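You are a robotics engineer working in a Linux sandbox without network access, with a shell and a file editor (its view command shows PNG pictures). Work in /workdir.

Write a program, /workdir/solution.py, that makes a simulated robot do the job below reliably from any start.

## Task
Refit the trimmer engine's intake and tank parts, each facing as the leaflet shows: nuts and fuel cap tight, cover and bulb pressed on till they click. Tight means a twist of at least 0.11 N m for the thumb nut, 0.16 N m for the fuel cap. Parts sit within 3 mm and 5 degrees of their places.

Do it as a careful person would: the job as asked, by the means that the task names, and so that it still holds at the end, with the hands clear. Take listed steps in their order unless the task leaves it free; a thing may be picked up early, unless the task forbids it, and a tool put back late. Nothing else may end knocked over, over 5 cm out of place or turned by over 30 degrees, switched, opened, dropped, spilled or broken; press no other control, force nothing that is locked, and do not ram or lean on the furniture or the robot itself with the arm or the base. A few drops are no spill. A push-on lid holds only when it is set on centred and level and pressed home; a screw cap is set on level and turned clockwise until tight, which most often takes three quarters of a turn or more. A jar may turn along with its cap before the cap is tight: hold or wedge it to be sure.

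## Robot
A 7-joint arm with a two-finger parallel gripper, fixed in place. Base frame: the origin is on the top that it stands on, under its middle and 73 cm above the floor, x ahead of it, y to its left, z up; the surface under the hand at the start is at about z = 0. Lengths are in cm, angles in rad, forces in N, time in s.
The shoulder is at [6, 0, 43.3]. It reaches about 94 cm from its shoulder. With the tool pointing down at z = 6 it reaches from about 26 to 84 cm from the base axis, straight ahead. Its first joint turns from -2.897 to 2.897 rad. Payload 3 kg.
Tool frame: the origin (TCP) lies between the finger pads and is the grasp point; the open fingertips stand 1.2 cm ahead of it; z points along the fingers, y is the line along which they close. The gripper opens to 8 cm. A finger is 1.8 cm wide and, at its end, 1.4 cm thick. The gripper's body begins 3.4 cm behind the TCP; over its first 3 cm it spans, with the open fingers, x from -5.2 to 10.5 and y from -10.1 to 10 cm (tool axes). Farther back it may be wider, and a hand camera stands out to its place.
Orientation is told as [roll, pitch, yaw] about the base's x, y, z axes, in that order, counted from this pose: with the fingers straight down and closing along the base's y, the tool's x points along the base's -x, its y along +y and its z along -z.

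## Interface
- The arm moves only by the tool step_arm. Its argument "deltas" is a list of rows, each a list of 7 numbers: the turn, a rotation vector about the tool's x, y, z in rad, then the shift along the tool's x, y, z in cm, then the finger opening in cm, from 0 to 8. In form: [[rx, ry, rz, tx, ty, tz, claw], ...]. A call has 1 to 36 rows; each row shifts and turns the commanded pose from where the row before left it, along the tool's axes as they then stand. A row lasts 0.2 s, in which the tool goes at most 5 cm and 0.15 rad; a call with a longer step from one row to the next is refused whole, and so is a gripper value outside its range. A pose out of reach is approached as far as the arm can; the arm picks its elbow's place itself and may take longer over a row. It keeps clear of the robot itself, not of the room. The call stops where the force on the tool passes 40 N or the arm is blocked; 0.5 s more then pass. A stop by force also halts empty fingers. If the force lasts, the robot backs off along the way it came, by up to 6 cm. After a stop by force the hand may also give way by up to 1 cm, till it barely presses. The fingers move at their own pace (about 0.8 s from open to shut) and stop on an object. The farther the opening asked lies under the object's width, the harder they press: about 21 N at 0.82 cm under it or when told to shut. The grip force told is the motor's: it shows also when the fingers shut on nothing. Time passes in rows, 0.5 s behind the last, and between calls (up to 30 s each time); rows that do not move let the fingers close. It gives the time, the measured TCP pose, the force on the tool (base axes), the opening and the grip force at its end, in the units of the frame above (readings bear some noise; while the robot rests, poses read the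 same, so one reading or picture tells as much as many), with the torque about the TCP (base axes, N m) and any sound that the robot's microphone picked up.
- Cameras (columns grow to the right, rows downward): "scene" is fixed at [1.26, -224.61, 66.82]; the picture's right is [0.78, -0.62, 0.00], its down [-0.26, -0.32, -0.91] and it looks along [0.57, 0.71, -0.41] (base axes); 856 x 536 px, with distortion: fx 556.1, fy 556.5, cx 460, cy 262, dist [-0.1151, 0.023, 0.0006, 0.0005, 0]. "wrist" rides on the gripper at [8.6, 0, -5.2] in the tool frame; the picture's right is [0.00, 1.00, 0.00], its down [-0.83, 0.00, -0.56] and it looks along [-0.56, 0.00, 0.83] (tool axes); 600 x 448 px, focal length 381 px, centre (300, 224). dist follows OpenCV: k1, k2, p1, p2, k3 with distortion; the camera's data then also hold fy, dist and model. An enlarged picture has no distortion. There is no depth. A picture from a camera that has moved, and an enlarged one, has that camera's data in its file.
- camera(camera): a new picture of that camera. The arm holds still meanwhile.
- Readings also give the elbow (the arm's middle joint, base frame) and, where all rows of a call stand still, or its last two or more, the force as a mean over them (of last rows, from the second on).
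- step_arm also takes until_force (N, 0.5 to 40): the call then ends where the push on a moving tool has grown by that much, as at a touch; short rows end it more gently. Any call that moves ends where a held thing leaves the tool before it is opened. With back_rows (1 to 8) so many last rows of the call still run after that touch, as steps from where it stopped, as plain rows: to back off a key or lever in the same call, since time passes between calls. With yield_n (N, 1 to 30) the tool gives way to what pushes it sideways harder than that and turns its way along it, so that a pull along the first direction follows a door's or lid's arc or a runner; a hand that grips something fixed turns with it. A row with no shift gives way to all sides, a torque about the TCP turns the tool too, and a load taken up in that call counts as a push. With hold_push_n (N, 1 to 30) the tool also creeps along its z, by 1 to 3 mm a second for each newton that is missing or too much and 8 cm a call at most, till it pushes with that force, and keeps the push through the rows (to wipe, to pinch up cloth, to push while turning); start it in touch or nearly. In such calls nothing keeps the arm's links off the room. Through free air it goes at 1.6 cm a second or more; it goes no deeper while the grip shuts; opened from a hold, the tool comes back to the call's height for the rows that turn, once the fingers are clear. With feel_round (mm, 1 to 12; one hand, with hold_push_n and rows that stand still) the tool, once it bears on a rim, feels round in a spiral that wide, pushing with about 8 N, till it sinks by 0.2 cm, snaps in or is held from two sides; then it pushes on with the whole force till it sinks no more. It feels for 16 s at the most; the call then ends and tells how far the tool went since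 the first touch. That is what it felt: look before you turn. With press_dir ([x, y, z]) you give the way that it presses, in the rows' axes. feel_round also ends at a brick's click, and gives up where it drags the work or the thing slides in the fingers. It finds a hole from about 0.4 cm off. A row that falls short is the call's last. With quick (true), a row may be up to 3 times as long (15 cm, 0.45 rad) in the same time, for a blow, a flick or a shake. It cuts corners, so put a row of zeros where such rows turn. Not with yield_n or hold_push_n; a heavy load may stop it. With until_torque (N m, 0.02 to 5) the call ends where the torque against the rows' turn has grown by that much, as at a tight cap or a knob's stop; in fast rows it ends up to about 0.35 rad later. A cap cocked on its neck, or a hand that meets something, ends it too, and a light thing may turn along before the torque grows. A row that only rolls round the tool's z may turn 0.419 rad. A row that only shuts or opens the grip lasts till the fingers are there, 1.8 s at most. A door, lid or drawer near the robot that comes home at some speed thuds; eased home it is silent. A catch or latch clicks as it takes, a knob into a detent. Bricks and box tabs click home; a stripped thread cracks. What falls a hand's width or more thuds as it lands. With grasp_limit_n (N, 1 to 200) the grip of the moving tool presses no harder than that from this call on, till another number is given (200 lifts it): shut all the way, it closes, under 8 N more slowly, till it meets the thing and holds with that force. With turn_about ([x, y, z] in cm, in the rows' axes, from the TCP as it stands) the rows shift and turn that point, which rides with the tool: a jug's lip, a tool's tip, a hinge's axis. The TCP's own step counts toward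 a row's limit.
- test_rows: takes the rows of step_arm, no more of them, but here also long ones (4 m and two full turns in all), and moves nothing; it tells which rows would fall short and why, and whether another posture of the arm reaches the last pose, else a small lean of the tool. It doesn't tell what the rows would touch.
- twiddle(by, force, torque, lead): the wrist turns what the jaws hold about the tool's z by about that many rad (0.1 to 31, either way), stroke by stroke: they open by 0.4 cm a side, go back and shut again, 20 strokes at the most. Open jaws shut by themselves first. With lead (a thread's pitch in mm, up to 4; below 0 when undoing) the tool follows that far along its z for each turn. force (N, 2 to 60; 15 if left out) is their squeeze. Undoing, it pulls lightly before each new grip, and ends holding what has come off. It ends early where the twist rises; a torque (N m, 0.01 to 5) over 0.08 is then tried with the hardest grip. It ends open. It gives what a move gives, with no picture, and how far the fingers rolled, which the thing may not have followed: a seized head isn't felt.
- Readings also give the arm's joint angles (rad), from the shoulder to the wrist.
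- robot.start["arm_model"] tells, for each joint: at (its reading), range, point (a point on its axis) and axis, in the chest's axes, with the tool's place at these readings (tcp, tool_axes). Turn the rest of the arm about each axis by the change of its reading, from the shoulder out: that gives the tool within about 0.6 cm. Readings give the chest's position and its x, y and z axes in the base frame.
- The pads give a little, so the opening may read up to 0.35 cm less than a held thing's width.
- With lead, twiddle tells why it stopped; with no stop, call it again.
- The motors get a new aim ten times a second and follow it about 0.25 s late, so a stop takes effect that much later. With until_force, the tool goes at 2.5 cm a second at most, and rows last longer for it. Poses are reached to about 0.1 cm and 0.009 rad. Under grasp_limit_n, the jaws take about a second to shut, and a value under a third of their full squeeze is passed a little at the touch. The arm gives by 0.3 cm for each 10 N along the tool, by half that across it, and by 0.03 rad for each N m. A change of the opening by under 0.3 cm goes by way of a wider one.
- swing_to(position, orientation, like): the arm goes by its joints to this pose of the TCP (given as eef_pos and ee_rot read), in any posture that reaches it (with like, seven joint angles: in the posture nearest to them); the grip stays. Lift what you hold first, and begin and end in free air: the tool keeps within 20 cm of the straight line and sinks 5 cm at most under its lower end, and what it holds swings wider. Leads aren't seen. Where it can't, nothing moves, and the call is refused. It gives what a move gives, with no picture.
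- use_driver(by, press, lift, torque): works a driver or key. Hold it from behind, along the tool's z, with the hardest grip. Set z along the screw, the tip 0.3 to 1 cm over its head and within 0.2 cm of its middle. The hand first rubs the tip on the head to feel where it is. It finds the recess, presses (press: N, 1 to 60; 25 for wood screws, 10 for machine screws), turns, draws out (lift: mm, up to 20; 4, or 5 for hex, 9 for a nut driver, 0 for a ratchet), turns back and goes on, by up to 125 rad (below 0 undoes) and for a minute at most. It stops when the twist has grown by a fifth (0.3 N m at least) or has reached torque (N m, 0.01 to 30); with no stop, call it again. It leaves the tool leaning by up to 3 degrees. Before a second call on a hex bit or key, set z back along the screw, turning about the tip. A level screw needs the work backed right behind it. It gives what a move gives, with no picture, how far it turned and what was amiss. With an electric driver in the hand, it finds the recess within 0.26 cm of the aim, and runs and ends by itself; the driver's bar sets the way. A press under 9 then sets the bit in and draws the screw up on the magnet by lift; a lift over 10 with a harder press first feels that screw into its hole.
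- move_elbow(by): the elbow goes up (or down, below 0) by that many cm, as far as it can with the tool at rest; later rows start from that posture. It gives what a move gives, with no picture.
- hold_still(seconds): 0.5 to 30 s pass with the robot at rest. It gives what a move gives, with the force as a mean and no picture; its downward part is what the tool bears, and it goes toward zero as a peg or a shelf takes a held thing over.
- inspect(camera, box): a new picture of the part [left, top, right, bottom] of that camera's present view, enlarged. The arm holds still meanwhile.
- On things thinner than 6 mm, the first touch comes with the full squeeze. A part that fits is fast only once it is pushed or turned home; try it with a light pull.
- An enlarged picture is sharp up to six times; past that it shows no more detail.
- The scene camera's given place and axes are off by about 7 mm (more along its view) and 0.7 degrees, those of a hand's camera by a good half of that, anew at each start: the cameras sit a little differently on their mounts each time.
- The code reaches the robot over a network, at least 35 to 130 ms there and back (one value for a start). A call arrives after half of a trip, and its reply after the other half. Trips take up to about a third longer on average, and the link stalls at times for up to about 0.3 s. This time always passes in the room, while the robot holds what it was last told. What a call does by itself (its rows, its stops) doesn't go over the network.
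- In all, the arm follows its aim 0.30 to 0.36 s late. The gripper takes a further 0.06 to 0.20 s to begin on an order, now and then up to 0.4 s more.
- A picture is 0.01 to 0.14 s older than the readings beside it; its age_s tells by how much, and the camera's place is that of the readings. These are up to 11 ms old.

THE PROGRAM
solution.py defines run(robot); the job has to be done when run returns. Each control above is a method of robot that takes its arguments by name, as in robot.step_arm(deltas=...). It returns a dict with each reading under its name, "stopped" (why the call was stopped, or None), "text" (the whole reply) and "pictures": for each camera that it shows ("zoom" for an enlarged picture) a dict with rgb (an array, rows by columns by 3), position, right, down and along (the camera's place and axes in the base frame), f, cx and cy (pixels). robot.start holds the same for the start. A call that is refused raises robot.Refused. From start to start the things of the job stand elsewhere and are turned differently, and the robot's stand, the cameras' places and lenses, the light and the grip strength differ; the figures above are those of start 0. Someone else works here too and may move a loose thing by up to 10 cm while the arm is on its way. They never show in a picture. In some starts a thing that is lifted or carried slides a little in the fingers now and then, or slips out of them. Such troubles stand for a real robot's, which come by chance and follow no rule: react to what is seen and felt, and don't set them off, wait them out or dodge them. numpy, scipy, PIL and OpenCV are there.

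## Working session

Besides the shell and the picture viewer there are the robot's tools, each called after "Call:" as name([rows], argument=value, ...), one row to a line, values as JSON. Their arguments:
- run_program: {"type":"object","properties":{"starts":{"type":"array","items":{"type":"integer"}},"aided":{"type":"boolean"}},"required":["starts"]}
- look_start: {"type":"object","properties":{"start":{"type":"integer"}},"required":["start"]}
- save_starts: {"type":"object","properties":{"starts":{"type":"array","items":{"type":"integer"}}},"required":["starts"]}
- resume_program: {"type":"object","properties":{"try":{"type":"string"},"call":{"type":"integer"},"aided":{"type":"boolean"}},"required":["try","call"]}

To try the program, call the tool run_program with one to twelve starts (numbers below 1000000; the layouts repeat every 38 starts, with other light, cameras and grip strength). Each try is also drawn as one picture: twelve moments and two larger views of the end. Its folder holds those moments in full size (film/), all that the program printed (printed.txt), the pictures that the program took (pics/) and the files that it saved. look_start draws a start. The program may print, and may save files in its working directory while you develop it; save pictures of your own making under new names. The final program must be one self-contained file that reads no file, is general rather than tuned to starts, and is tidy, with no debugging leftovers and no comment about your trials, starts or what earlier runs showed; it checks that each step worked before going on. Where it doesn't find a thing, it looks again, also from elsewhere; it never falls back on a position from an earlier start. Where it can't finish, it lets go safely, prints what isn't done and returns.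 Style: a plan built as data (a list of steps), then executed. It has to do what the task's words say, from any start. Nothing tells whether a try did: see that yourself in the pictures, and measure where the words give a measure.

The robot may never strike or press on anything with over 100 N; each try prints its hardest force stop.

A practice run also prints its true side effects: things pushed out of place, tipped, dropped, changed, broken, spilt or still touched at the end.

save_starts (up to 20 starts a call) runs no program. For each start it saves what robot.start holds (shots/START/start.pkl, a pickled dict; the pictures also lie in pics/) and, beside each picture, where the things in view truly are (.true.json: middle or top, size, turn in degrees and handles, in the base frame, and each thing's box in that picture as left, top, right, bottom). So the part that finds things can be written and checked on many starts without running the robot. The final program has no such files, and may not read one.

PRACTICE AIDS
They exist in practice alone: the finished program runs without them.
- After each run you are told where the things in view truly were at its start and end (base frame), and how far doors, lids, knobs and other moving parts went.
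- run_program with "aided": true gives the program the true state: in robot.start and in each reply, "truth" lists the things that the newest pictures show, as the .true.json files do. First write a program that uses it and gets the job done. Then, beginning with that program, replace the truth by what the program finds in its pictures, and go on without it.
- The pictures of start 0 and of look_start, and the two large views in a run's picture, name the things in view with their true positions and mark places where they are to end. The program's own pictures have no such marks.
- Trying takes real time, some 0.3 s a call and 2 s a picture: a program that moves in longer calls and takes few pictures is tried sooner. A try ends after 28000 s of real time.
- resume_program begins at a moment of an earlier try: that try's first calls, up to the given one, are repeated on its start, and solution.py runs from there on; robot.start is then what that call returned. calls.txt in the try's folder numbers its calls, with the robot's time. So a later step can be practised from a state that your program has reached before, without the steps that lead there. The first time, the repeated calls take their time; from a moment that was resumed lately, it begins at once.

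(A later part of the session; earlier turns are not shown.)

```bash
cd /workdir && cat src/i_job.py
```

```text
# ---------------------------------------------------------------- the job

ATTEMPTS = 8
PROBES = [np.zeros(3), np.zeros(3), *ring(0.12, 0, count=6), *ring(0.24, 0, count=12)]


class Job:
    def __init__(self, robot):
        self.arm = Arm(robot)
        self.eyes = Eyes(self.arm)
        self.bench = Bench(self.arm, self.eyes)
        self.holding = None     # the step whose part is in the hand
        self.held = None        # that part's pose in the tool's frame
        self.tried = []         # tool poses at which the present step's part was gone for

    # ------------------------------------------------------------ choosing

    def best_seat(self, step, held):
        """Of the turns in which the part fits its seat, the one that suits the hand best, after its cost."""
        part, room, choices = step.part, self.bench.room(step), []
        for turn in np.arange(0, WHOLE - 0.01, part.period or np.pi / 12):
            seat = self.bench.seat(step) @ upright((0, 0, 0), turn)
            tool = seat @ inverse(held)
            crowding = 0 if part.period else min(room.crowding(shifted(tool, 0.7 * UP), part.width), 9)
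            choices.append((strain(tool) + crowding, seat))
        return min(choices, key=first_of)

    def best_grasp(self, step, grasps):
        """The cheapest of some grasps that the hand has room and reach for, or None."""
        arm, bench, choices = self.arm, self.bench, []
        frame, room = bench.loose[step], bench.room(step)
        for cost, grasp in grasps:
            tool = frame @ grasp.tool
            if tool[2, 2] < -0.5:
                cost += sum(np.abs(tool - other).max() < 0.4 for other in self.tried) / 2
                choices.append((cost + strain(tool) + 0.1 * bench.trespass(tool), grasp))
        itself, least, best, refusals = Room([(step.part.bulk, frame)]), np.inf, None, 0
        for cost, grasp in sorted(choices, key=first_of):
            tool, gap = frame @ grasp.tool, grasp.width + PLAYS[0]
            if cost >= least or refusals > 60:
                break
            if itself.left(hand(gap), tool) > 0.05 and np.isfinite(room.crowding(tool, gap) + strain(backed(tool, 2.5))):
                cost, play = min((cost + room.crowding(tool, grasp.width + play) + 0.4 / play - 0.25, play)
                                 for play in PLAYS)
                if cost < least and arm.reaches(route(arm.aim, backed(tool, 2.5), bench.cruise) + [tool]):
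                    least, best = cost, replace(grasp, play=play)
                refusals += cost < least
        return best

    def best_setting(self, step):
        """The tool's pose in which to set the held part down on the board, as upright as can be."""
        arm, bench, part = self.arm, self.bench, step.part
        room, spots = bench.room(step), list(bench.free_spots(step))
        for _, lean, height in settings(part, Grasp(inverse(self.held), arm.gap))[::2]:
            choices = []
            for (cost, spot), yaw in product(spots, np.arange(0, WHOLE, np.pi / 8)):
                tool = tool_pose(spot + height * UP, yaw, lean)
                cost += strain(tool) + 0.2 * bench.trespass(tool)
                cost += 0.1 * abs(wrap(yaw_of(tool @ self.held) - yaw_of(bench.engine), part.period or 0.01))
                choices.append((cost + room.crowding(tool, arm.gap + 1) if cost < 8 else np.inf, tool))
            for cost, tool in sorted(choices, key=first_of)[:8]:
                if cost < 8 and arm.reaches(route(arm.aim, tool, bench.cruise + 7)):
                    return tool
        raise Trouble("there is no place to set it down")

    # ------------------------------------------------------------ taking and moving a part

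    def take(self, step, grasp):
        arm, bench = self.arm, self.bench
        frame = bench.loose[step]
        tool = frame @ grasp.tool
        self.tried.append(tool)
        clear = wire(step.part.bulk, frame)[:, 2].max() - wire(fingers(0), tool)[:, 2].min() + 0.5
        arm.opening = round(min(grasp.width + grasp.play, 8.0), 2)
        self.approach(backed(tool, clear + 3), bench.cruise)
        arm.creep(eased(backed(self.look_again(step) @ grasp.tool, clear)))
        tool = self.look_again(step) @ grasp.tool
        if bench.room(step).left(hand(arm.opening), tool) > 0.1:
            arm.creep(tool)
        else:
            arm.creep(backed(tool, 0.35))
            arm.push(backed(tool, -0.2), 0.03, until_force=2, yield_n=8)
            arm.grip(0, rest=10, grasp_limit_n=7, yield_n=4)
        arm.grip(0, grasp_limit_n=200)
        self.holding, self.held = step, inverse(arm.tool) @ bench.loose[step]
        if arm.gap < 0.1:
            raise Trouble("the fingers closed on nothing")
        if arm.gap < grasp.width - 2:
            self.held[1, 3] -= apply(self.held, step.part.middle)[1]

    def approach(self, tool, height):
        """Travel to a pose; where unknown things may stand, feel the way down."""
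        if self.bench.trespass(tool):
            self.arm.travel(shifted(tool, max(height - tool[2, 3], 0) * UP), height)
            self.arm.go(eased(tool), pace=0.5, until_force=8)
        else:
            self.arm.travel(tool, height)

    def lift(self):
        """Draw the held part up, clear of what it lies on or in."""
        studs = wire(STUDS, self.bench.engine)
        frame, rise = self.arm.aim @ self.held, 2.2
        if distances(self.holding.part.bulk, frame, studs).min() < 0.5:
            rise = max(studs[:, 2].max() - frame[2, 3] + 1.5, rise)
        self.arm.go(shifted(self.arm.aim, rise * UP), pace=0.5, until_force=12)

    def look_again(self, step):
        part, frame = step.part, self.bench.loose[step]
        view = self.eyes.study(part.shape, frame, 1.3)
        fitted, fit = fit_level(view, part, frame, 0.8, 0.1)
        if fit < 0.42:
            raise Trouble("it is not where it was last seen")
        self.bench.loose[step] = likeliest(view, part, fitted, frame, 0.06, 0.03)
        return self.bench.loose[step]

    def holds(self, part):
        return self.arm.opening == 0 and abs(self.arm.gap - part.width + 0.08) < 0.3

    def look_in_hand(self, part, lifted=True):
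        """Measure how the part sits between the fingers, where it may have slid."""
        view = self.eyes.study(part.shape, self.arm.tool @ self.held)
        tool = view.tool
        before = tool @ self.held
        kept = refine([view], part.shape, before, (0.1, 0.03, 0.1, 0.003, 0.002, 0.005), tool)
        slid = sweep(view, part.shape, before, (1.0, 0, 1.0, 0, 0.3, 0), tool)
        slid = refine([view], part.shape, slid, (0.3, 0.03, 0.3, 0.005, 0.1, 0.005), tool)
        fits = [support(view, part.shape, frame) for frame in (kept, slid)]
        if max(fits) < 0.35 or not self.holds(part):
            raise Trouble("it does not sit between the fingers as it should")
        fitted = slid if fits[1] > fits[0] + 0.1 else kept
        self.held = inverse(tool) @ likeliest(view, part, fitted, before, 0.06, 0.1 if lifted else 0.03)

    def set_down(self):
        arm, step = self.arm, self.holding
        tool = self.best_setting(step)
        self.approach(shifted(tool, 3 * UP), self.bench.cruise + 7)
        arm.push(shifted(tool, -0.3 * UP), 0.1, until_force=3)
        self.bench.loose[step] = arm.tool @ self.held
        self.release(1.2)
        arm.push(arm.aim @ pose((0, 0, -6)), 0.4, until_force=10)
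        arm.go(shifted(arm.aim, 5 * UP), pace=1)

    def release(self, play):
        self.arm.grip(self.arm.gap + play)
        self.holding = self.held = None

    def rearrange(self, step):
        """Move a part that cannot be fitted as it lies to a free place, turning it towards upright.

        If the hand cannot get at it at all, move a neighbour.
        """
        bench = self.bench
        gaps = {other: distances(other.part.bulk, frame, wire(step.part.bulk, bench.loose[step])).min()
                for other, frame in bench.loose.items() if other is not step}
        neighbours = [other for other in sorted(gaps, key=gaps.get) if gaps[other] < 3]
        for grasps, other in product((any_grasps, raking_grasps), [step, *neighbours]):
            grasp = self.best_grasp(other, grasps(other.part, bench.loose[other]))
            if grasp:
                self.take(other, grasp)
                self.lift()
                self.set_down()
                bench.rest()
                return bench.survey(lost=other)
        raise Trouble("there is no way to get hold of it")

    def take_for_fitting(self, step):
        part = step.part
        grasps = [(cost + (self.best_seat(step, inverse(grasp.tool))[0] if part.period else 0), grasp)
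                  for cost, grasp in fitting_grasps(part)]
        for _ in range(4):
            grasp = self.best_grasp(step, grasps)
            if grasp:
                self.take(step, grasp)
                self.held[1, 3] = 0
                return self.look_in_hand(part, lifted=False)
            self.rearrange(step)
        raise Trouble("it does not come to lie as it should")

    # ------------------------------------------------------------ fitting it

    def height(self, step):
        """Of the held part over its seat."""
        return (self.arm.tool @ self.held)[2, 3] - self.bench.seat(step)[2, 3]

    def set_on(self, step):
        """Carry the part over and lower it lightly, trying a little aside wherever it catches."""
        arm, seat = self.arm, self.best_seat(step, self.held)[1]
        stud_tips = apply(self.bench.engine, dots((-2.2, 2.2), (0,), STUD_TIP))

        def over(height, aside=0.0):
            return seat @ pose(height * UP + aside) @ inverse(self.held)

        arm.travel(over(step.entry + 2.0), self.bench.cruise)
        start, clicks = step.entry + 0.3, arm.clicks
        for aside in PROBES:
            self.look_in_hand(step.part)
            lowest = -0.2 if step.press else step.perch - 0.3
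            if np.isclose(step.entry + step.seat[2], STUD_TIP):     # the palm has to stay over the studs
                lowest = max(lowest, (3.6 + apply(inverse(over(0)), stud_tips)[:, 2].min()) / over(0)[2, 2])
            arm.creep(over(start, aside))
            if not arm.push(over(max(start - 0.8, lowest), aside), 0.06, rest=0, until_force=5, yield_n=6):
                arm.push(over(lowest, aside), 0.12, until_force=5, yield_n=3)
            if self.height(step) < max(lowest + 0.2, step.perch + (0.25 if step.perch else 0.7)):
                return
            if step.press and arm.clicks > clicks:
                return
            start = self.height(step) + 0.3
            arm.push(over(start, aside), 0.15, yield_n=3)
        raise Trouble("it does not go on")

    def press_home(self, step, clicks):
        arm = self.arm
        for turn in (0, 0.015, -0.03):
            if arm.clicks > clicks:
                break
            arm.push(arm.aim @ upright((0, 0, 0), turn), 0.1)
            arm.send(arm.still(4), hold_push_n=step.press, feel_round=3, press_dir=(-arm.aim[2, :3]).tolist())
        arm.push(shifted(arm.aim, -0.8 * UP), 0.06, until_force=step.press / 2)
        if arm.clicks == clicks and self.height(step) > 0.15:
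            raise Trouble("it did not click")

    def screw_home(self, step):
        """Turn stroke by stroke until the twist rises, then on in small steps until it is ample."""
        arm, part = self.arm, step.part
        place = self.bench.seat(step)[:3, 3] + (step.perch + part.tips + 1.2) * UP
        first, count = self.stroke(step, place)
        arm.grip(part.width + 1)
        arm.creep(shifted(arm.aim, (part.height - part.tips + 0.3) * UP))
        arm.go(tool_pose((*place[:2], arm.place[2]), first))
        arm.creep(tool_pose(place, first))
        depths = np.minimum(np.arange(0, 2 * step.perch + step.lead, 0.2 * step.lead / WHOLE), step.perch).round(2)
        for done in range(0, len(depths) - count, count):
            arm.grip(0)
            if not self.holds(part):
                raise Trouble("it is not on its thread")
            sinks = np.diff(depths[done:done + count + 1]).tolist()
            if arm.send([[0, 0, 0.2, 0, 0, sink, 0] for sink in sinks], until_torque=step.twist):
                arm.grip(part.width + 1)
                arm.go(tool_pose(arm.place, first - 0.8))
                arm.grip(0)
                if self.tighten(step):
                    return
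            arm.grip(part.width + 1)
            arm.go(tool_pose((*place[:2], arm.place[2]), first))
        raise Trouble("it does not get tight")

    def stroke(self, step, place):
        """The yaw at which the longest free stroke begins, and its length in rows of 0.2 rad."""
        room = self.bench.room(step)
        yaws = heading(place) + ROLL_MIDDLE + np.arange(2.4, -2.41, -0.2)
        free = [room.left(hand(step.part.width + 1), tool_pose(place, yaw)) > 0.3 for yaw in yaws]
        lengths = [(free[first:] + [False]).index(False) for first in range(len(free))]
        if max(lengths) < 8:
            raise Trouble("there is no room to turn it")
        return yaws[np.argmax(lengths)], max(lengths) - 1

    def tighten(self, step):
        """Turn on until the twist is ample.  A weak grip slips before that; then the twist that it reached counts."""
        twists = [0.0] * 3
        for _ in range(24):
            self.arm.send([[0, 0, 0.025, 0, 0, 0, 0]] * 2)
            twists.append(self.arm.reply["ft_torque"][2])
            if twists[-1] > 3 * step.twist or np.mean(twists[-3:]) > 1.6 * step.twist:
                return True
        return sliding_window_view(twists, 4).mean(1).max() > 1.2 * step.twist

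    def let_go(self, step):
        self.release(1.25)
        top = self.bench.seat(step)[2, 3] + max(step.entry, step.part.height)
        self.arm.go(shifted(self.arm.aim, (top + 3.5 - self.arm.place[2]) * UP), pace=0.8)

    def seated(self, step):
        part, seat = step.part, self.bench.seat(step)
        self.arm.grip(8)
        view = self.eyes.study(part.shape, seat, 1.3)
        frame = refine([view], part.shape, seat, (0.1, 0.1, 0.2, 0.02, 0.02, 0.03))
        error = offset(seat, frame)
        return (support(view, part.shape, frame) > 0.35 and
                np.linalg.norm(error[:3]) < 0.3 and np.linalg.norm(error[3:]) < 0.08)

    def fit(self, step):
        arm, bench = self.arm, self.bench
        if step.in_box and bench.box is None:
            bench.measure_box()
        if step not in bench.loose:
            raise Trouble("it is not to be seen")
        clicks = arm.clicks
        if not bench.arrived(step):
            self.take_for_fitting(step)
            self.lift()
            self.set_on(step)
            bench.loose[step] = bench.seat(step)
        elif step.press:
            self.take_for_fitting(step)
        elif step.twist:
            bench.hover(bench.seat(step)[:3, 3] + 6 * UP)
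        else:
            return
        if step.press:
            self.press_home(step, clicks)
        if step.twist:
            self.screw_home(step)
        self.let_go(step)
        if not self.seated(step):
            raise Trouble("it does not sit in its place")

    # ------------------------------------------------------------ step by step

    def free_hand(self):
        """Set a held part down on the board, unless it is fast on the engine, and draw the open hand clear."""
        arm = self.arm
        if self.holding and arm.gap > 0.1 and not self.bench.arrived(self.holding):
            with suppress(Trouble):
                self.lift()
                self.set_down()
        if arm.opening == 0:
            self.release(1.0)
        arm.push(backed(arm.aim, 3), 0.3, yield_n=4)
        self.bench.rest()
        arm.grip(8)

    def carry_out(self, step):
        self.tried = []
        for attempt in range(ATTEMPTS):
            try:
                if attempt:
                    self.free_hand()
                    self.bench.survey(lost=step)
                self.fit(step)
                self.bench.rest()
            except Trouble as trouble:
                print(f"{step.part.name}: {trouble}")
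            else:
                self.bench.done.append(step)
                del self.bench.loose[step]
                return
        with suppress(Trouble):
            self.free_hand()
        raise Trouble(f"the {step.part.name} could not be fitted")


def run(robot):
    job = Job(robot)
    try:
        job.bench.find_engine()
        job.bench.survey()
        for step in PLAN:
            job.carry_out(step)
        job.bench.rest(25)
        print("All parts are fitted.")
    except Trouble as trouble:
        left = [step.part.name for step in PLAN if step not in job.bench.done]
        print(f"Stopped: {trouble}. Not done: {', '.join(left)}.")
```

```bash
cd /workdir && cat src/d_view.py src/e_find.py src/e_stray.py
```

```text
# ---------------------------------------------------------------- pictures

STEP = 0.5          # pixels between the samples taken across an edge
CLEAR_EDGE = 4.0    # contrast per pixel from which on an edge counts in full
DIRECTIONS = 12
NEAR = (0.12, 0.09, 0.06, 0.045, 0.035, 0.03, 0.03)     # how far off edges are sought, round by round of a fit
FAR = (0.3, 0.3, 0.2, 0.2, *NEAR)


class Lens:
    """What has to be put right in the hand camera's told pose."""

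    def __init__(self):
        self.shift, self.turn = np.zeros(3), np.eye(3)   # against the tool's readings, in base axes
        self.nominal = np.eye(4)                         # the told camera in the tool's frame
        self.mount = np.eye(4)                           # the true camera in the told one's frame

    def steadied(self, told):
        result = shifted(told, -self.shift)
        result[:3, :3] = self.turn.T @ told[:3, :3]
        return result

    def compare(self, pairs):
        """Learn how told camera poses follow from tool readings."""
        first = pairs[0][0][:3, :3].T @ pairs[0][1][:3, :3]
        rows = np.vstack([np.c_[tool[:3, :3], np.eye(3)] for tool, _ in pairs] + [0.3 * np.eye(6)[3:]])
        gaps = [np.c_[told[:3, 3] - tool[:3, 3],
                      Rotation.from_matrix(told[:3, :3] @ (tool[:3, :3] @ first).T).as_rotvec()]
                for tool, told in pairs]
        shifts, turns = np.linalg.lstsq(rows, np.vstack(gaps + [np.zeros((3, 2))]), rcond=None)[0].T
        self.nominal = pose(shifts[:3], turns[:3])
        self.nominal[:3, :3] = self.nominal[:3, :3] @ first
        self.shift, self.turn = shifts[3:], pose(turn=turns[3:])[:3, :3]


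class View:
    """A picture of the hand camera, taken with the fingers at some gap."""

    def __init__(self, picture, lens, gap):
        self.rgb = np.ascontiguousarray(picture["rgb"][..., :3])
        self.tones = 16 * np.sqrt(cv2.GaussianBlur(np.float32(self.rgb), (0, 0), 0.9) + 6)
        self.told = pose(picture["position"])
        axes = np.column_stack([picture[name] for name in ("right", "down", "along")])
        self.told[:3, :3] = Rotation.from_matrix(axes).as_matrix()
        self.lens, self.gap = lens, gap
        self.focal = float(picture["f"])
        self.centre = np.array([picture["cx"], picture["cy"]]) - 0.5
        self.size = np.array(self.rgb.shape[1::-1])

    @property
    def camera(self):
        return self.lens.steadied(self.told) @ self.lens.mount

    @property
    def tool(self):
        return self.lens.steadied(self.told) @ inverse(self.lens.nominal)

    def pixels(self, points):
        local = apply(inverse(self.camera), points)
        return self.focal * local[..., :2] / np.maximum(local[..., 2:], 1e-2) + self.centre

    def on_level(self, pixels, height):
        """The points at a height that these pixels show."""
        pixels = np.atleast_2d(pixels)
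        rays = np.c_[(pixels - self.centre) / self.focal, np.ones(len(pixels))] @ self.camera[:3, :3].T
        eye = self.camera[:3, 3]
        return eye + rays * (height - eye[2]) / np.minimum(rays[:, 2:], -1e-3)

    def scale(self, point):
        """Pixels to the cm at a point."""
        return self.focal / max(apply(inverse(self.camera), point)[2], 5.0)

    def shows(self, points, margin=3):
        pixels, to_tool = self.pixels(points), inverse(self.tool)
        inside = ((pixels > margin) & (pixels < self.size - 1 - margin)).all(1)
        return inside & ~hidden(fingers(self.gap), apply(to_tool, points), apply(to_tool, self.camera[:3, 3]), 0.13)

    def outline(self, shape, frame):
        """The shape's edge points that this picture shows, and points a little farther along each edge."""
        eye = apply(inverse(frame), self.camera[:3, 3])
        edges = np.vstack([piece.edges(eye) for piece in shape])
        edges = edges[~hidden(shape, edges[:, :3], eye) & self.shows(apply(frame, edges[:, :3]))]
        return apply(frame, edges[:, :3]), apply(frame, edges[:, :3] + 0.01 * edges[:, 3:])

    def directions(self, points, ahead):
        """Which of the edge maps belongs to each piece of an outline."""
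        along = self.pixels(ahead) - self.pixels(points)
        return np.rint(np.arctan2(along[:, 1], along[:, 0]) * DIRECTIONS / np.pi).astype(int) % DIRECTIONS

    @cached_property
    def hues(self):
        logs = np.log(np.float32(self.rgb) + 8)
        red, blue = logs[..., 0] - logs[..., 1], logs[..., 2] - logs[..., 1]
        hues = np.dstack([red, blue, logs.max(2)])
        wood = (red > 0) & (red < 0.35) & (blue > -0.55) & (blue < -0.15)
        return hues - (np.median(hues[wood], 0) if wood.mean() > 0.05 else np.float32([0.14, -0.24, 4.8]))

    def edge_maps(self):
        """For each direction, how clearly an edge runs that way at each pixel (0 to 1)."""
        right, down = (cv2.Sobel(self.tones, -1, *order) / 8 for order in ((1, 0), (0, 1)))
        rr, rd, dd = (right * right).sum(2), (right * down).sum(2), (down * down).sum(2)
        maps = []
        for angle in np.arange(DIRECTIONS) * np.pi / DIRECTIONS:
            cos, sin = float(np.cos(angle)), float(np.sin(angle))
            along = np.maximum(cos * cos * rr + 2 * cos * sin * rd + sin * sin * dd, 0)
            rise = np.maximum(np.sqrt(np.maximum(rr + dd - along, 0)) - 2 * np.sqrt(along) - 0.7, 0)
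            maps.append(rise / (rise + CLEAR_EDGE))
        return maps


def sample(image, pixels):
    pixels = pixels.astype(np.float32)
    return cv2.remap(image, pixels[..., 0], pixels[..., 1], cv2.INTER_LINEAR, borderMode=cv2.BORDER_REPLICATE)


class Trace:
    """A shape's visible edge points, each matched to the likeliest edge within some cm of it."""

    def __init__(self, view, shape, frame, tolerance):
        self.points, ahead = view.outline(shape, frame)
        self.pulls, self.misses, self.weights = np.zeros((0, 3)), np.zeros(0), np.zeros(0)
        if not len(self.points):
            return
        scale = view.scale(self.points.mean(0))
        spread = max(tolerance * scale, 1.0)
        pixels = view.pixels(self.points)
        along = view.pixels(ahead) - pixels
        along /= np.linalg.norm(along, axis=1, keepdims=True) + 1e-12
        across = np.c_[-along[:, 1], along[:, 0]]
        reach = int((3 * spread + 3) / STEP)
        steps = STEP * np.arange(-reach, reach + 1)
        lines = pixels[:, None] + steps[:, None] * across[:, None]
        before, on, after = (sample(view.tones, lines + side * along[:, None]) for side in (-1.5, 0, 1.5))
        mean = (before + on + after) / 3
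        rise = np.linalg.norm(mean[:, 2:] - mean[:, :-2], axis=2) / (2 * STEP)
        askew = np.linalg.norm(after - before, axis=2)[:, 1:-1] / 3
        contrast = cv2.GaussianBlur(np.maximum(rise - askew, 0), (5, 1), 1.0)
        misses, strength = self.peaks(contrast, steps[2:-2], spread)
        self.misses, self.weights = misses / scale, strength / (1 + (misses / spread) ** 2) ** 2
        local = apply(inverse(view.camera), self.points)
        pulls = view.focal / local[:, 2:] * np.c_[across, -(across * local[:, :2]).sum(1) / local[:, 2]]
        self.pulls = pulls @ view.camera[:3, :3].T / scale

    @staticmethod
    def peaks(contrast, away, spread):
        left, here, right = contrast[:, :-2], contrast[:, 1:-1], contrast[:, 2:]
        tops = (here >= left) & (here > right) & (here > 0.35 * cv2.dilate(here, np.ones((1, 21))))
        merit = tops * here / (here + 2 * CLEAR_EDGE) / (1 + (away / (2 * spread)) ** 2)
        best = np.arange(len(here)), merit.argmax(1)
        left, here, right = left[best], here[best], right[best]
        between = np.clip((right - left) / np.maximum(4 * here - 2 * left - 2 * right, 1e-6), -1, 1)
        return away[best[1]] + STEP * between, np.clip((here - 1) / (CLEAR_EDGE - 1), 0, 1) * (merit[best] > 0)

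    def slopes(self, pivot):
        """How the edge points move across their edges as the shape shifts and turns in a frame."""
        pulls = self.pulls @ pivot[:3, :3]
        return np.c_[pulls, np.cross(apply(inverse(pivot), self.points), pulls)]


def support(view, shape, frame):
    """The share of a shape's edges that the picture bears out."""
    weights = Trace(view, shape, frame, 0.05).weights
    return float(weights.sum() / max(len(weights), 30))


def sweep(view, shape, frame, ranges, pivot=None, grain=0.1):
    """The best pose on a grid of shifts and turns about a pivot."""
    pivot = frame if pivot is None else pivot
    points, ahead = (apply(inverse(pivot), some) for some in view.outline(shape, frame))
    if len(points) < 10:
        return frame
    points, ahead = points[::len(points) // 200 + 1], ahead[::len(points) // 200 + 1]
    steps = np.repeat([grain, grain / np.linalg.norm(points, axis=1).mean()], 3)
    axes = [step * np.arange(-round(span / step), round(span / step) + 1) for span, step in zip(ranges, steps)]
    shifts, turns = np.array(list(product(*axes[:3]))), list(product(*axes[3:]))
    slack = max(grain * view.scale(apply(pivot, points.mean(0))), 1.0)
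    patch = np.ones((2 * int(slack / 2) + 1,) * 2)
    maps = np.array([np.pad(cv2.GaussianBlur(cv2.dilate(one, patch), (0, 0), slack / 2.5), 1)
                     for one in view.edge_maps()])
    best, result = -1.0, frame
    for turn in turns:
        turned = pivot @ pose(turn=turn)
        direction = view.directions(apply(turned, points), apply(turned, ahead))
        pixels = view.pixels(apply(turned, points) + (shifts @ pivot[:3, :3].T)[:, None])
        pixels = np.clip(np.rint(pixels) + 1, 0, view.size + 1).astype(int)
        scores = maps[direction, pixels[..., 1], pixels[..., 0]].mean(1)
        if scores.max() > best:
            best, result = scores.max(), pivot @ pose(shifts[scores.argmax()], turn) @ inverse(pivot) @ frame
    return result


def refine(views, shape, frame, spreads, pivot=None, tolerances=NEAR):
    """Fit a pose to the edges; `spreads` tells how far it may be off along and about the pivot's axes."""
    pivot = frame if pivot is None else pivot
    own, change = inverse(pivot) @ frame, np.zeros(6)
    stiffness = np.diag((0.06 / np.maximum(spreads, 1e-5)) ** 2)
    for tolerance in tolerances:
        moved = pivot @ pose(change[:3], change[3:])
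        normal, pull = stiffness.copy(), -stiffness @ change
        for view in views:
            trace = Trace(view, shape, moved @ own, tolerance)
            slopes = trace.slopes(moved)
            normal += slopes.T @ (slopes * trace.weights[:, None])
            pull += slopes.T @ (trace.weights * trace.misses)
        change += np.linalg.solve(normal, pull)
    return pivot @ pose(change[:3], change[3:]) @ own


def fit_level(view, part, frame, reach, plumb=0.02):
    """Fit a part that may be so many cm to the side of a pose; gives the pose and its support."""
    turn = bool(part.period) * min(reach / part.radius, 0.25)
    frame = sweep(view, part.shape, frame, (reach, reach, 0, 0, 0, turn), pose(frame[:3, 3]))
    frame = refine([view], part.shape, frame, (0.3, 0.3, plumb, 0, 0, turn / 2), pose(frame[:3, 3]))
    return frame, support(view, part.shape, frame)


def likeliest(view, part, fitted, expected, level, plumb):
    """Slide a fitted pose along the line of sight, which one picture tells poorly, to where it surprises least.

    `level` and `plumb` tell how far the part may be from where it is expected, sideways and in height.
    """
    here, there = (apply(frame, part.height / 2 * UP) for frame in (fitted, expected))
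    sight = here - view.camera[:3, 3]
    shifts = np.linspace(-1.5, 1.5, 601)[:, None] * sight / np.linalg.norm(sight)
    misses = here + shifts - there
    surprise = (3 * np.log1p((misses[:, :2] ** 2).sum(1) / (3 * level ** 2)) + (misses[:, 2] / plumb) ** 2 +
                (shifts ** 2).sum(1) * (part.radius / 0.04) ** 2 / (sight @ sight))
    return shifted(fitted, shifts[surprise.argmin()])


def calibrate(views, lens, shape, frame, tolerances, apparent=None):
    """Fit the camera's mount and the pose of a level thing together.

    `apparent` may give, for each view, the pose that this view alone shows; then the start may be far off.
    """
    stiffness = np.diag((0.12 / np.array([0.3, 0.3, 0.5, 0.007, 0.007, 0.007, 9, 9, 9, 1])) ** 2)
    apparent = apparent and [inverse(view.camera) @ seen for view, seen in zip(views, apparent)]
    for tolerance in tolerances:
        normal, pull = stiffness.copy(), -stiffness @ np.r_[offset(np.eye(4), lens.mount), np.zeros(4)]
        for number, view in enumerate(views):
            seen = view.camera @ apparent[number] if apparent else frame
            trace = Trace(view, shape, seen, 0.05 if apparent else tolerance)
            ahead = trace.slopes(frame) @ offset(frame, seen)
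            weights = trace.weights / (1 + (ahead / tolerance) ** 2)
            slopes = np.c_[-trace.slopes(view.camera), trace.slopes(frame)[:, [0, 1, 2, 5]]]
            normal += slopes.T @ (slopes * weights[:, None])
            pull += slopes.T @ (weights * (trace.misses + ahead))
        change = np.linalg.solve(normal, pull)
        lens.mount = lens.mount @ pose(change[:3], change[3:6])
        frame = frame @ upright(change[6:9], change[9])
    return frame


# ---------------------------------------------------------------- finding by colour

# Logs of red to green, of blue to green and of the brightness, against the bench's wood: middles, then spreads.
COLOURS = {
    "black": ((-0.19, 0.31, -1.0), (0.12, 0.15, 0.7)),
    "steel": ((-0.17, 0.26, 0.2), (0.11, 0.12, 0.6)),
    "white": ((-0.17, 0.25, 0.6), (0.10, 0.12, 0.4)),
    "cream": ((-0.16, 0.17, 0.5), (0.09, 0.10, 0.4)),
    "green": ((-0.64, 0.08, 0.1), (0.25, 0.15, 0.7)),
    "blue": ((-0.72, 0.58, 0.2), (0.30, 0.20, 0.5)),
    "yellow": ((0.02, -0.84, 0.4), (0.12, 0.30, 0.6)),
    "brass": ((0.08, -0.42, 0.0), (0.16, 0.25, 0.9)),
    "orange": ((0.46, -0.62, 0.4), (0.22, 0.35, 0.6)),
    "maroon": ((0.17, 0.13, -0.35), (0.11, 0.11, 0.45)),
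    "red": ((0.55, 0.22, 0.2), (0.33, 0.18, 0.55)),
}
CELL = 0.25


def likeness(view, colour):
    middle, spread = np.array(COLOURS[colour], np.float32)
    return 1 / (1 + (((view.hues - middle) / spread) ** 2).sum(2) ** 3)


def surround(part):
    """Points a little outside a part's top, where its colour must have ended."""
    top = part.marks[0][1]
    return top * (*(1 + 1.1 / np.abs(top[:, :2]).max(0)), 1)


def sightings(view, part, height, count=3):
    """The likeliest upright poses of a part at a height, by its colours alone, with their scores."""
    middle = view.on_level(view.size / 2, height)[0]
    span = min(np.abs(view.on_level(view.size * [[0, 0], [0, 1], [1, 0], [1, 1]], height) - middle).max(), 45)
    steps = np.arange(-span, span, CELL)
    grid = middle + np.stack(np.meshgrid(steps, steps, 0, indexing="ij"), -1)[:, :, 0]
    layers = []
    for colour, points in [*part.marks, (part.marks[0][0], surround(part))]:
        spots = grid + points[0, 2] * UP
        seen = view.shows(spots.reshape(-1, 3)).reshape(grid.shape[:2])
        layers.append((sample(likeness(view, colour), view.pixels(spots)) * seen, points))
    outside, points = layers.pop()
    if part is not ENGINE:
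        layers.append((seen - outside, points))
    best, yaws = np.zeros(grid.shape[:2], np.float32), np.zeros(grid.shape[:2])
    for yaw in np.arange(0, part.period or 0.01, max(0.4 / part.radius, 0.03)):
        scores = 1.0
        for layer, points in layers:
            cells = np.rint(apply(upright((0, 0, 0), yaw), points)[:, :2] / CELL).astype(int)
            scores = scores * (0.1 + 0.9 * sum(np.roll(layer, -cell, (0, 1)) for cell in cells) / len(cells))
        yaws[scores > best] = yaw
        best = np.maximum(best, scores)
    found = []
    for _ in range(count):
        cell = np.unravel_index(cv2.GaussianBlur(best, (0, 0), 0.6).argmax(), best.shape)
        found.append((float(best[cell]), upright(grid[cell], yaws[cell])))
        best[np.linalg.norm(grid - grid[cell], axis=2) < min(part.radius, 3) + 0.5] = 0
    return found


# ---------------------------------------------------------------- finding a part that may lie anyhow

def coloured(view, part):
    return np.max([likeness(view, colour) for colour, _ in part.marks], 0)


def changes(view, before, height):
    """How clearly each pixel differs from an earlier picture from about the same place (0 to 1)."""
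    pixels = np.indices(view.size, np.float32).T
    old = sample(before.tones, before.pixels(view.on_level(pixels.reshape(-1, 2), height)).reshape(pixels.shape))
    old *= np.median(view.tones / old, (0, 1))
    patch = np.ones((3, 3))
    gaps = np.maximum(view.tones - cv2.dilate(old, patch), cv2.erode(old, patch) - view.tones)
    return np.clip((np.linalg.norm(np.maximum(gaps, 0), axis=2) - 4) / 12, 0, 1)


def arrivals(pairs, part, engine, twins, count=4):
    """Places where something of a part's colour has turned up, by pairs of new and earlier pictures."""
    steps = np.arange(-50, 50, 0.5), np.arange(-32, 24, 0.5), np.arange(BOARD - 1, 10, 0.8)
    local = np.stack(np.meshgrid(*steps), -1).reshape(-1, 3)
    grid = apply(engine, local)
    votes, voters = np.zeros(len(grid)), np.ones(len(grid))
    for view, before in pairs:
        signs = (0.03 + changes(view, before, engine[2, 3] + BOARD + 2)) * (0.15 + coloured(view, part))
        signs = cv2.GaussianBlur(signs, (0, 0), 0.5 * min(part.radius, 4) * view.scale(engine[:3, 3] + BOARD * UP))
        for some in np.array_split(np.arange(len(grid)), 20):
            seen = some[view.shows(grid[some])]
            seen = seen[~hidden(ENGINE_BULK, local[seen], apply(inverse(engine), view.camera[:3, 3]), -0.5)]
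            columns, rows = np.rint(view.pixels(grid[seen])).astype(int).T
            votes[seen] += signs[rows, columns]
            voters[seen] += 1
    scores, places = votes / voters, []
    for shape, frame in twins:
        scores[distances(shape, frame, grid) < 1.5] *= 0.5
    for _ in range(count):
        places.append(grid[scores.argmax()])
        scores[np.linalg.norm((grid - places[-1]) * (1, 1, 0.4), axis=1) < 0.5 * part.radius + 2] = 0
    return places


def attitudes(part, step=0.28):
    """Turns spread evenly over all the ways in which a part can lie."""
    count = int(4 * np.pi / step ** 2)
    for number in range(count // 2 if part.two_sided else count):
        for spin in np.arange(0, part.period or step, step):
            tilt = np.arccos(1 - 2 * number / (count - 1))
            yield upright((0, 0, 0), 2.4 * number) @ pose(turn=(0, tilt, 0)) @ upright((0, 0, 0), spin)


class Chart:
    """A picture's edges and colours at a coarse grain, to score a pose under many shifts at once."""

    def __init__(self, view, part, centre, shifts, grain):
        self.view, self.part, self.step = view, part, grain * view.scale(centre)
        self.cells = np.rint((view.pixels(centre + shifts) - view.pixels(centre)) / self.step).astype(int)
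        self.reach = np.abs(self.cells).max()
        edges = np.array([cv2.dilate(one, np.ones((2 * int(self.step / 2) + 1,) * 2)) for one in view.edge_maps()])
        edges = np.maximum(edges, 0.8 * np.maximum(np.roll(edges, 1, 0), np.roll(edges, -1, 0)))
        maps = [cv2.resize(cv2.GaussianBlur(one, (0, 0), 0.6 * self.step), None, fx=1 / self.step, fy=1 / self.step)
                for one in [*edges, coloured(view, part)]]
        side = 2 * self.reach + 1
        self.windows = sliding_window_view(np.pad(maps, ((0, 0), (side, side), (side, side))), (side, side), (1, 2))

    def mean(self, layers, points):
        corners = np.rint((self.view.pixels(points) + 0.5) / self.step - 0.5).astype(int) + self.reach + 1
        columns, rows = np.clip(corners, 0, np.array(self.windows.shape[2:0:-1]) - 1).T
        return self.windows[layers, rows, columns].sum(0) / max(len(points), 20)

    def scores(self, frame):
        points, ahead = (some[::len(some) // 80 + 1] for some in self.view.outline(self.part.shape, frame))
        scores = self.mean(self.view.directions(points, ahead), points)
        scores *= 0.2 + self.mean(DIRECTIONS, apply(frame, self.part.core))
        return scores[self.cells[:, 1] + self.reach, self.cells[:, 0] + self.reach]


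def credit(views, part, frame):
    """How well the pictures bear out a part's edges and its colour."""
    edges = np.mean([support(view, part.shape, frame) for view in views])
    colour = np.mean([sample(coloured(view, part), view.pixels(apply(frame, part.core))[None]) for view in views])
    return edges * min(0.4 + 2 * colour, 0.95 + 0.1 * colour)


def evidence(views, part, frame):
    """Edges borne out less edges missing; unlike their share, this does not favour a part's plainer side."""
    return sum((Trace(view, part.shape, frame, 0.05).weights - 0.45).sum() for view in views)


def fit_anyhow(views, part, centre, twins):
    """The best pose of a part that lies near a point, with its credit; `twins` are known things that look like it."""
    grain, reach = (0.25, 2.2 + 0.15 * part.radius) if part.period else (0.15, 2.2)
    shifts = np.array(list(product(np.arange(-reach, reach, grain), repeat=3)))
    shifts = shifts[np.linalg.norm(shifts, axis=1) < reach]
    charts, rough = [Chart(view, part, centre, shifts, grain) for view in views], []
    for turn in attitudes(part):
        frame = pose(centre) @ turn @ pose(-part.middle)
        scores = sum(chart.scores(frame) for chart in charts)
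        rough.append((scores.max(), shifted(frame, shifts[scores.argmax()])))

    def polished(frame):
        frame = refine(views, part.shape, frame, (1, 1, 1, 0.3, 0.3, 0.3), frame @ pose(part.middle), FAR)
        taken = any(np.mean(distances(*twin, apply(frame, part.core)) < 0) > 0.15 for twin in twins)
        return 0.0 if taken else credit(views, part, frame), frame

    best = max((polished(frame) for _, frame in sorted(rough, key=first_of)[-24:]), key=first_of)
    middles = pose(part.middle), pose(part.shape[0].wire.mean(0))
    flips = [polished(best[1] @ at @ pose(turn=HALF * axis) @ inverse(at)) for at in middles for axis in np.eye(3)]
    score, frame = max((fit for fit in [best, *flips] if fit[0] >= 0.8 * best[0]),
                       key=lambda fit: evidence(views, part, fit[1]))
    if part.two_sided and frame[2, 2] < 0:
        frame = frame @ pose(part.height * UP, (0, HALF, 0))
    return score, frame
```

```bash
cd /workdir && cat dev/trace.py dev/fumble.py dev/ed.py rec.sh sum.sh; ls dev; ls runs | tail -20; cat dev/g1.py dev/g2.py dev/par.sh
```

```text
import pickle, sys as _sys, time as _time
np.set_printoptions(suppress=True,precision=3,linewidth=170)
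LOG=open('log.txt','w')
def log(*a): print(*a,file=LOG,flush=True)
SKIP=('time','eef_pos','ee_rot','force','ft_torque','finger_gap','gripper_force','joint angles','elbow','chest','joints allow','mean force','stops so far')
_note=Arm.note
def note(self,r):
    log('    .',r['time'],r['eef_pos'],r['ee_rot'],'F',r.get('mean force',r['force']),'T',r['ft_torque'],'g',r['finger_gap'],r['gripper_force'],'q',np.round(r['joint angles'],2).tolist(),[l for l in r['text'].split('\n') if not l.startswith(SKIP)] or '')
    return _note(self,r)
Arm.note=note
PF=open('pics.pkl','wb'); REC=[]; PICS=[]; JOB=[]; _view=Eyes.view
def t_view(self,p):
    v=_view(self,p); v.number=len(PICS); PICS.append(PF.tell()); pickle.dump(dict(p,rgb=cv2.imencode('.png',p['rgb'][...,:3])[1],gap=v.gap,tool=self.arm.tool),PF); PF.flush(); return v
Eyes.view=t_view
ALL={id(p.shape):p for p in [s.part for s in PLAN]+[ENGINE]}
_support=support
def support(view,shape,frame,*a,**k):
    s=_support(view,shape,frame,*a,**k); f=_sys._getframe(1)
    while not 'self' in f.f_locals and f.f_back: f=f.f_back
    tag=f.f_code.co_name; name=ALL[id(shape)].name if id(shape) in ALL else '?'
    if tag not in('measure_engine','examine'): log('SEE',tag,name,'pic',view.number,round(s,2),frame[:3,3],'yaw',round(np.degrees(yaw_of(frame)),1),'tilt',round(np.degrees(tilt_of(frame)),1))
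    REC.append((tag,name,view.number,s,frame)); return s
def tellp(t):
    o=offset(upright(t[:3,3],yaw_of(t)),t@FINGERS_DOWN)[3:]
    return f'{t[:3,3].round(1).tolist()} yaw{yaw_of(t):.2f} roll{o[0]:.2f} lean{o[1]:.2f}'
def tellf(f): return f'{f[:3,3].round(2).tolist()} yaw {np.degrees(yaw_of(f)):.0f} tilt {np.degrees(tilt_of(f)):.0f}' if f is not None else None
def wrap_method(C,name):
    old=getattr(C,name)
    def new(self,*a,**k):
        what=a[0].part.name if a and isinstance(a[0],Step) else ''
        if name=='fit': log('STEP',what)
        h=JOB[0].held
        try: r=old(self,*a,**k)
        except Trouble as t:
            if not getattr(t,'seen',0):
                t.seen=1; log('TROUBLE',name,what,t,'call',NCALL[0])
            raise
        extra=''
        if name=='look_in_hand' and h is not None: extra=offset(np.eye(4),self.held@inverse(h))
        if name=='measure_engine': extra=(self.engine[:3,3],round(np.degrees(yaw_of(self.engine)),2),offset(np.eye(4),self.eyes.lens.mount))
        if name=='measure_box': extra=offset(self.engine,self.box)
        if name=='best_grasp' and r: extra=f'w{r.width:.2f} play{r.play} '+tellp(self.bench.loose[a[0]]@r.tool)
        if name=='best_setting': extra=tellp(r)+' part '+tellf(r@self.held)
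        if name=='examine' and r[1] is not None: REC.extend(('found',what,len(PICS)-n,r[0],r[1]) for n in range(1,6) for _ in (0,1))
        if name=='examine': extra=f'at {a[1].round(1).tolist()} credit {r[0]:.2f} {tellf(r[1])} pic {len(PICS)-1}'
        if name=='stroke': extra=r
        if name in('carry_out','survey'): extra=f'call {NCALL[0]}'
        log('DID',name,what,r if np.isscalar(r) else '',extra); return r
    setattr(C,name,new)
for _n in 'best_grasp best_setting take set_down rearrange look_in_hand height set_on press_home screw_home stroke tighten let_go seated fit free_hand carry_out'.split(): wrap_method(Job,_n)
for _n in 'measure_engine measure_box survey examine'.split(): wrap_method(Bench,_n)
NCALL=[0]; _call=Arm.call
def t_call(self,control,**k):
    NCALL[0]+=1; r=_call(self,control,**k)
    if control=='test_rows' and 'every row is in reach' not in r['text']: log('    UNREACH',r['text'][:160].replace('\n',' '))
    return r
Arm.call=t_call
_init=Job.__init__
def t_init(self,robot): JOB.append(self); _init(self,robot)
Job.__init__=t_init
_run=run
def run(robot):
    try: _run(robot)
    finally:
        job=JOB[0]; log('CPU',_time.process_time(),'MB',__import__('resource').getrusage(0).ru_maxrss//1024); pickle.dump((REC,PICS,job.eyes.lens.__dict__,job.bench.engine,job.bench.box),open('rec.pkl','wb'))
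FUSE=[None]; DROPPED=set(); RNG=[]; SHARE=0.45
_send=Arm.send
def f_send(self,rows,**o):
    if FUSE[0] is None or self.opening: return _send(self,rows,**o)
    if FUSE[0]>=len(rows):
        FUSE[0]-=len(rows); return _send(self,rows,**o)
    n=FUSE[0]; FUSE[0]=None; gap=self.gap
    rows=rows[:n]+[r[:6]+[min(round(gap+1,2),8)] for r in (rows+self.still(2))[n:n+2]]
    _send(self,rows); log('FUMBLE',n,self.tool[:3,3]); _send(self,self.still(3))
    return 'fumbled'
Arm.send=f_send
_tff=Job.take_for_fitting
def f_tff(self,step):
    FUSE[0]=None; _tff(self,step)
    if step not in DROPPED and RNG[0].random()<SHARE: FUSE[0]=int(RNG[0].integers(7,32))
    DROPPED.add(step)
Job.take_for_fitting=f_tff
_lih=Job.look_in_hand
def f_lih(self,*a,**k):
    FUSE[0]=None; return _lih(self,*a,**k)
Job.look_in_hand=f_lih
_wide=Arm.call; TRUTH={}
def f_call(self,control,**k):
    r=_wide(self,control,**k)
    if control=='camera':
        for t in r.get('truth',[]): TRUTH[t['name'],tuple(np.round(t['centre']))]=t
    return r
Arm.call=f_call
_survey=Bench.survey
def f_survey(self,lost=None):
    TRUTH.clear(); _survey(self,lost)
    if lost: log('TRUTH',[(t['name'],t['centre'],t.get('tilt'),apply(inverse(self.engine),t['centre']).round(1).tolist()) for t in TRUTH.values() if t['name']==lost.part.name],'believed',tellf(self.loose.get(lost)))
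Bench.survey=f_survey
def _run(robot):
    RNG.append(np.random.default_rng(int(abs(robot.start['eef_pos'][0]*1000+robot.start['force'][0]*7919))))
    job=Job(robot); job.bench.find_engine(); job.bench.survey(); skip=0
    for k,step in enumerate(PLAN):
        if k<skip: continue
        try: job.carry_out(step)
        except Trouble as t:
            print('FAILED',t); log('FAILED',t)
            if 0<k<5: skip=9
def sub(p,a,b):
    p='/workdir/src/'+p; s=open(p).read(); assert s.count(a)==1,(p,a,s.count(a)); open(p,'w').write(s.replace(a,b))
def between(p,a,b,new):
    p='/workdir/src/'+p; s=open(p).read(); assert s.count(a)==1,(p,a,s.count(a)); i=s.index(a); j=s.index(b,i+1) if b else len(s); open(p,'w').write(s[:i]+new+s[j:])
J,H,G,A='i_job.py','h_bench.py','g_grasp.py','f_arm.py'
#!/bin/bash
# rec.sh run pattern n
grep -E "TROUBLE|best_setting|best_grasp|TRUTH|FAILED|look_again" runs/$1/log.txt | grep -E "$2" | awk '!/look_again/ || / 0\.[0-4][0-9]* \[/' | sed -E "s/a move was cut short//; s/DID //; s/; the commanded pose.*\)//; s/, /,/g; s/\('[a-z ]*',/(/g; s/best_//; s/(intake|thumb|plate|fuel|primer|block) //; s/\(\[[-0-9.,]*\],/(/g; s/believed/~/" | grep -vE "^grasp [a-z ]*$" | uniq | cut -c1-130 | head -${3:-30}
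#!/bin/bash
# per-step in-hand supports and heights
grep -E "STEP|DID height|SEE look_in_hand|SEE seated" $1/log.txt | uniq | awk '/STEP/{printf "\n%s %s:",$2,$3} /SEE look/{for(i=1;i<=NF;i++) if($i=="pic") printf " %s",$(i+2)} /SEE seated/{for(i=1;i<=NF;i++) if($i=="pic") printf " S=%s",$(i+2)} /DID height/{printf " h=%.2f",$NF}'; echo
aided.py
ba0.py
base0.py
bias8.pkl
cal1.py
cal2.py
col.py
d_view_old.py
dims.py
dims2.py
dims3.py
dims4.py
dr.py
drops.py
e1.py
e2.py
e3.py
ed.py
exp1.py
exp10.py
exp11.py
exp12.py
exp2.py
exp3.py
exp4.py
exp5.py
exp6.py
exp7.py
exp8.py
exp9.py
exp_common.py
f1.py
f2.py
f3.py
f4.py
fitdim.py
fits
fumble.py
g1.py
g2.py
geo.py
lib.py
mont.py
par.sh
show.py
src_v1
src_v2
sv.py
t1.py
t2.py
t3.py
t4.py
t5.py
t6.py
t7.py
t8.py
t9.py
trace.py
tw.py
v1.py
v2.py
v3.py
v4.py
v5.py
x8.npy
x8b.npy
x8c.npy
030_start10
030_start11
030_start2
030_start3
030_start4
030_start5
030_start6
030_start7
030_start8
030_start9
031_start0
031_start11
031_start12
031_start13
031_start15
031_start17
031_start18
031_start19
031_start4
031_start8
from dr import *
class FA:
    aim=tool_pose((50,15,25),.6); gap=3
    def reaches(self,w): return True
def mkjob(engine,loose):
    job=Job.__new__(Job); job.arm=FA(); job.bench=b=Bench(job.arm,None); job.tried=[]; b.engine=b.box=engine; b.loose=loose
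    b.stands=[upright(TRUE[p][0],np.pi/4) for p in (GASKET,CHOKE)]; return job
def tell(g,f):
    t=f@g.tool; o=offset(upright(t[:3,3],yaw_of(t)),t@FINGERS_DOWN)[3:]
    return f'w{g.width:.1f} p{g.play} yaw{yaw_of(t)-np.pi/4:.1f} roll{o[0]:.2f} lean{o[1]:.2f}'
if __name__=='__main__':
  D=list(drops())
  if sys.argv[1]=='0':
    for k,step in enumerate(PLAN):
        job=mkjob(E0,{s:upright(TRUE[s.part][1 if i==6 else 0],np.pi/4) for i,s in enumerate(PLAN) if i>=k}); job.bench.done=PLAN[:k]; t=time.time(); part=step.part
        g=job.best_grasp(step,[(c+(job.best_seat(step,inverse(g.tool))[0] if part.period else 0),g) for c,g in fitting_grasps(part)])
        print(-1,part.name,tell(g,job.bench.loose[step]),round(job.best_seat(step,inverse(g.tool))[0],2),f'tres {job.bench.trespass(job.bench.loose[step]@g.tool):.1f} {time.time()-t:.0f}s', job.stroke(step,job.bench.seat(step)[:3,3]+(step.perch+part.tips+1.2)*UP) if step.twist else '')
  for n,d in list(enumerate(D))[int(sys.argv[1])::2]:
    if not d['close']: continue
    step=PLAN[d['k']]; part=step.part; f=pickle.load(open(f'fits/f{n}.pkl','rb'))
    if n in (20,35,49): f=f@pose(part.height*UP,(np.pi,0,0))
    if n==20: f=refine([d['r'].view(k) for k in d['close']],part.shape,f,(1,1,1,.3,.3,.3),None,FAR)
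    job=mkjob(d['r'].engine,{**{PLAN[k]:v for k,v in d['loose'].items()},step:f}); t=time.time()
    if job.bench.arrived(step): print(n,part.name,'ARRIVED'); continue
    g=job.best_grasp(step,[(c+(job.best_seat(step,inverse(g.tool))[0] if part.period else 0),g) for c,g in fitting_grasps(part)])
    s='fit '+tell(g,f) if g else None
    if not g:
        g=job.best_grasp(step,any_grasps(part,f)); s='NONE'
        if g:
            job.held=inverse(g.tool); job.arm.gap=g.width; tool=job.best_setting(step)
            s='MOVE '+tell(g,f)+f' -> tilt {np.degrees(tilt_of(tool@job.held)):.0f} '+tell(Grasp(tool,0),np.eye(4))[9:]+f' at {apply(inverse(E0),tool[:3,3]).round(0)[:2]}'
    print(n,part.name[-8:],round(np.degrees(tilt_of(f))),s,f'{time.time()-t:.0f}s',flush=True)
from g1 import *
D=list(drops()); C=[]
for n,d in enumerate(D):
    if d['close'] and d['part'] in (NUT,BULB):
        f=pickle.load(open(f'fits/f{n}.pkl','rb')); c=apply(inverse(E0),f[:3,3])
        if abs(c[0])<13: C.append((PLAN[d['k']],f))
C.append((PLAN[6],upright((60.23,19.48,2.4))))
for step,f in C[int(sys.argv[1])::2]:
    job=mkjob(E0,{step:f}); t=time.time(); job.bench.done=PLAN[:PLAN.index(step)]
    for slope in (any_grasps,raking_grasps):
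        g=job.best_grasp(step,slope(step.part,f))
        if g: break
    print(step.part.name,apply(inverse(E0)@f,step.part.middle).round(1),round(np.degrees(tilt_of(f))),slope.__name__,g and tell(g,f),f'{time.time()-t:.0f}s')
#!/bin/bash
export OMP_NUM_THREADS=1 OPENBLAS_NUM_THREADS=1
f=$1; shift; python3 $f 0 "$@" > /tmp/a 2>&1 & python3 $f 1 "$@" > /tmp/b 2>&1; wait; sort -n -s /tmp/a /tmp/b
```

```bash
cd /workdir/dev && cat show.py && python3 show.py 031_start13:145,146,147,148 031_start15:134,135,136,137 2>&1 | tail -3
```

```text
from sv import *
# usage: show.py run:pic ... 
ims=[];R={}
for a in sys.argv[1:]:
    run,ns=a.split(':'); r=R.setdefault(run,None) or load(run); R[run]=r
    for n in map(int,ns.split(',')):
        xs=[x for x in r.rec if x[2]==n and x[1] in PARTS]
        ims.append(overlay(r.view(n),*[(PARTS[x[1]].shape,x[4]) for x in xs[-2:]],tag=f'{run[4:]} {n} '+' '.join(f'{x[0]} {x[3]:.2f}' for x in xs[-2:]),gamma=.8))
sheet(ims)
```

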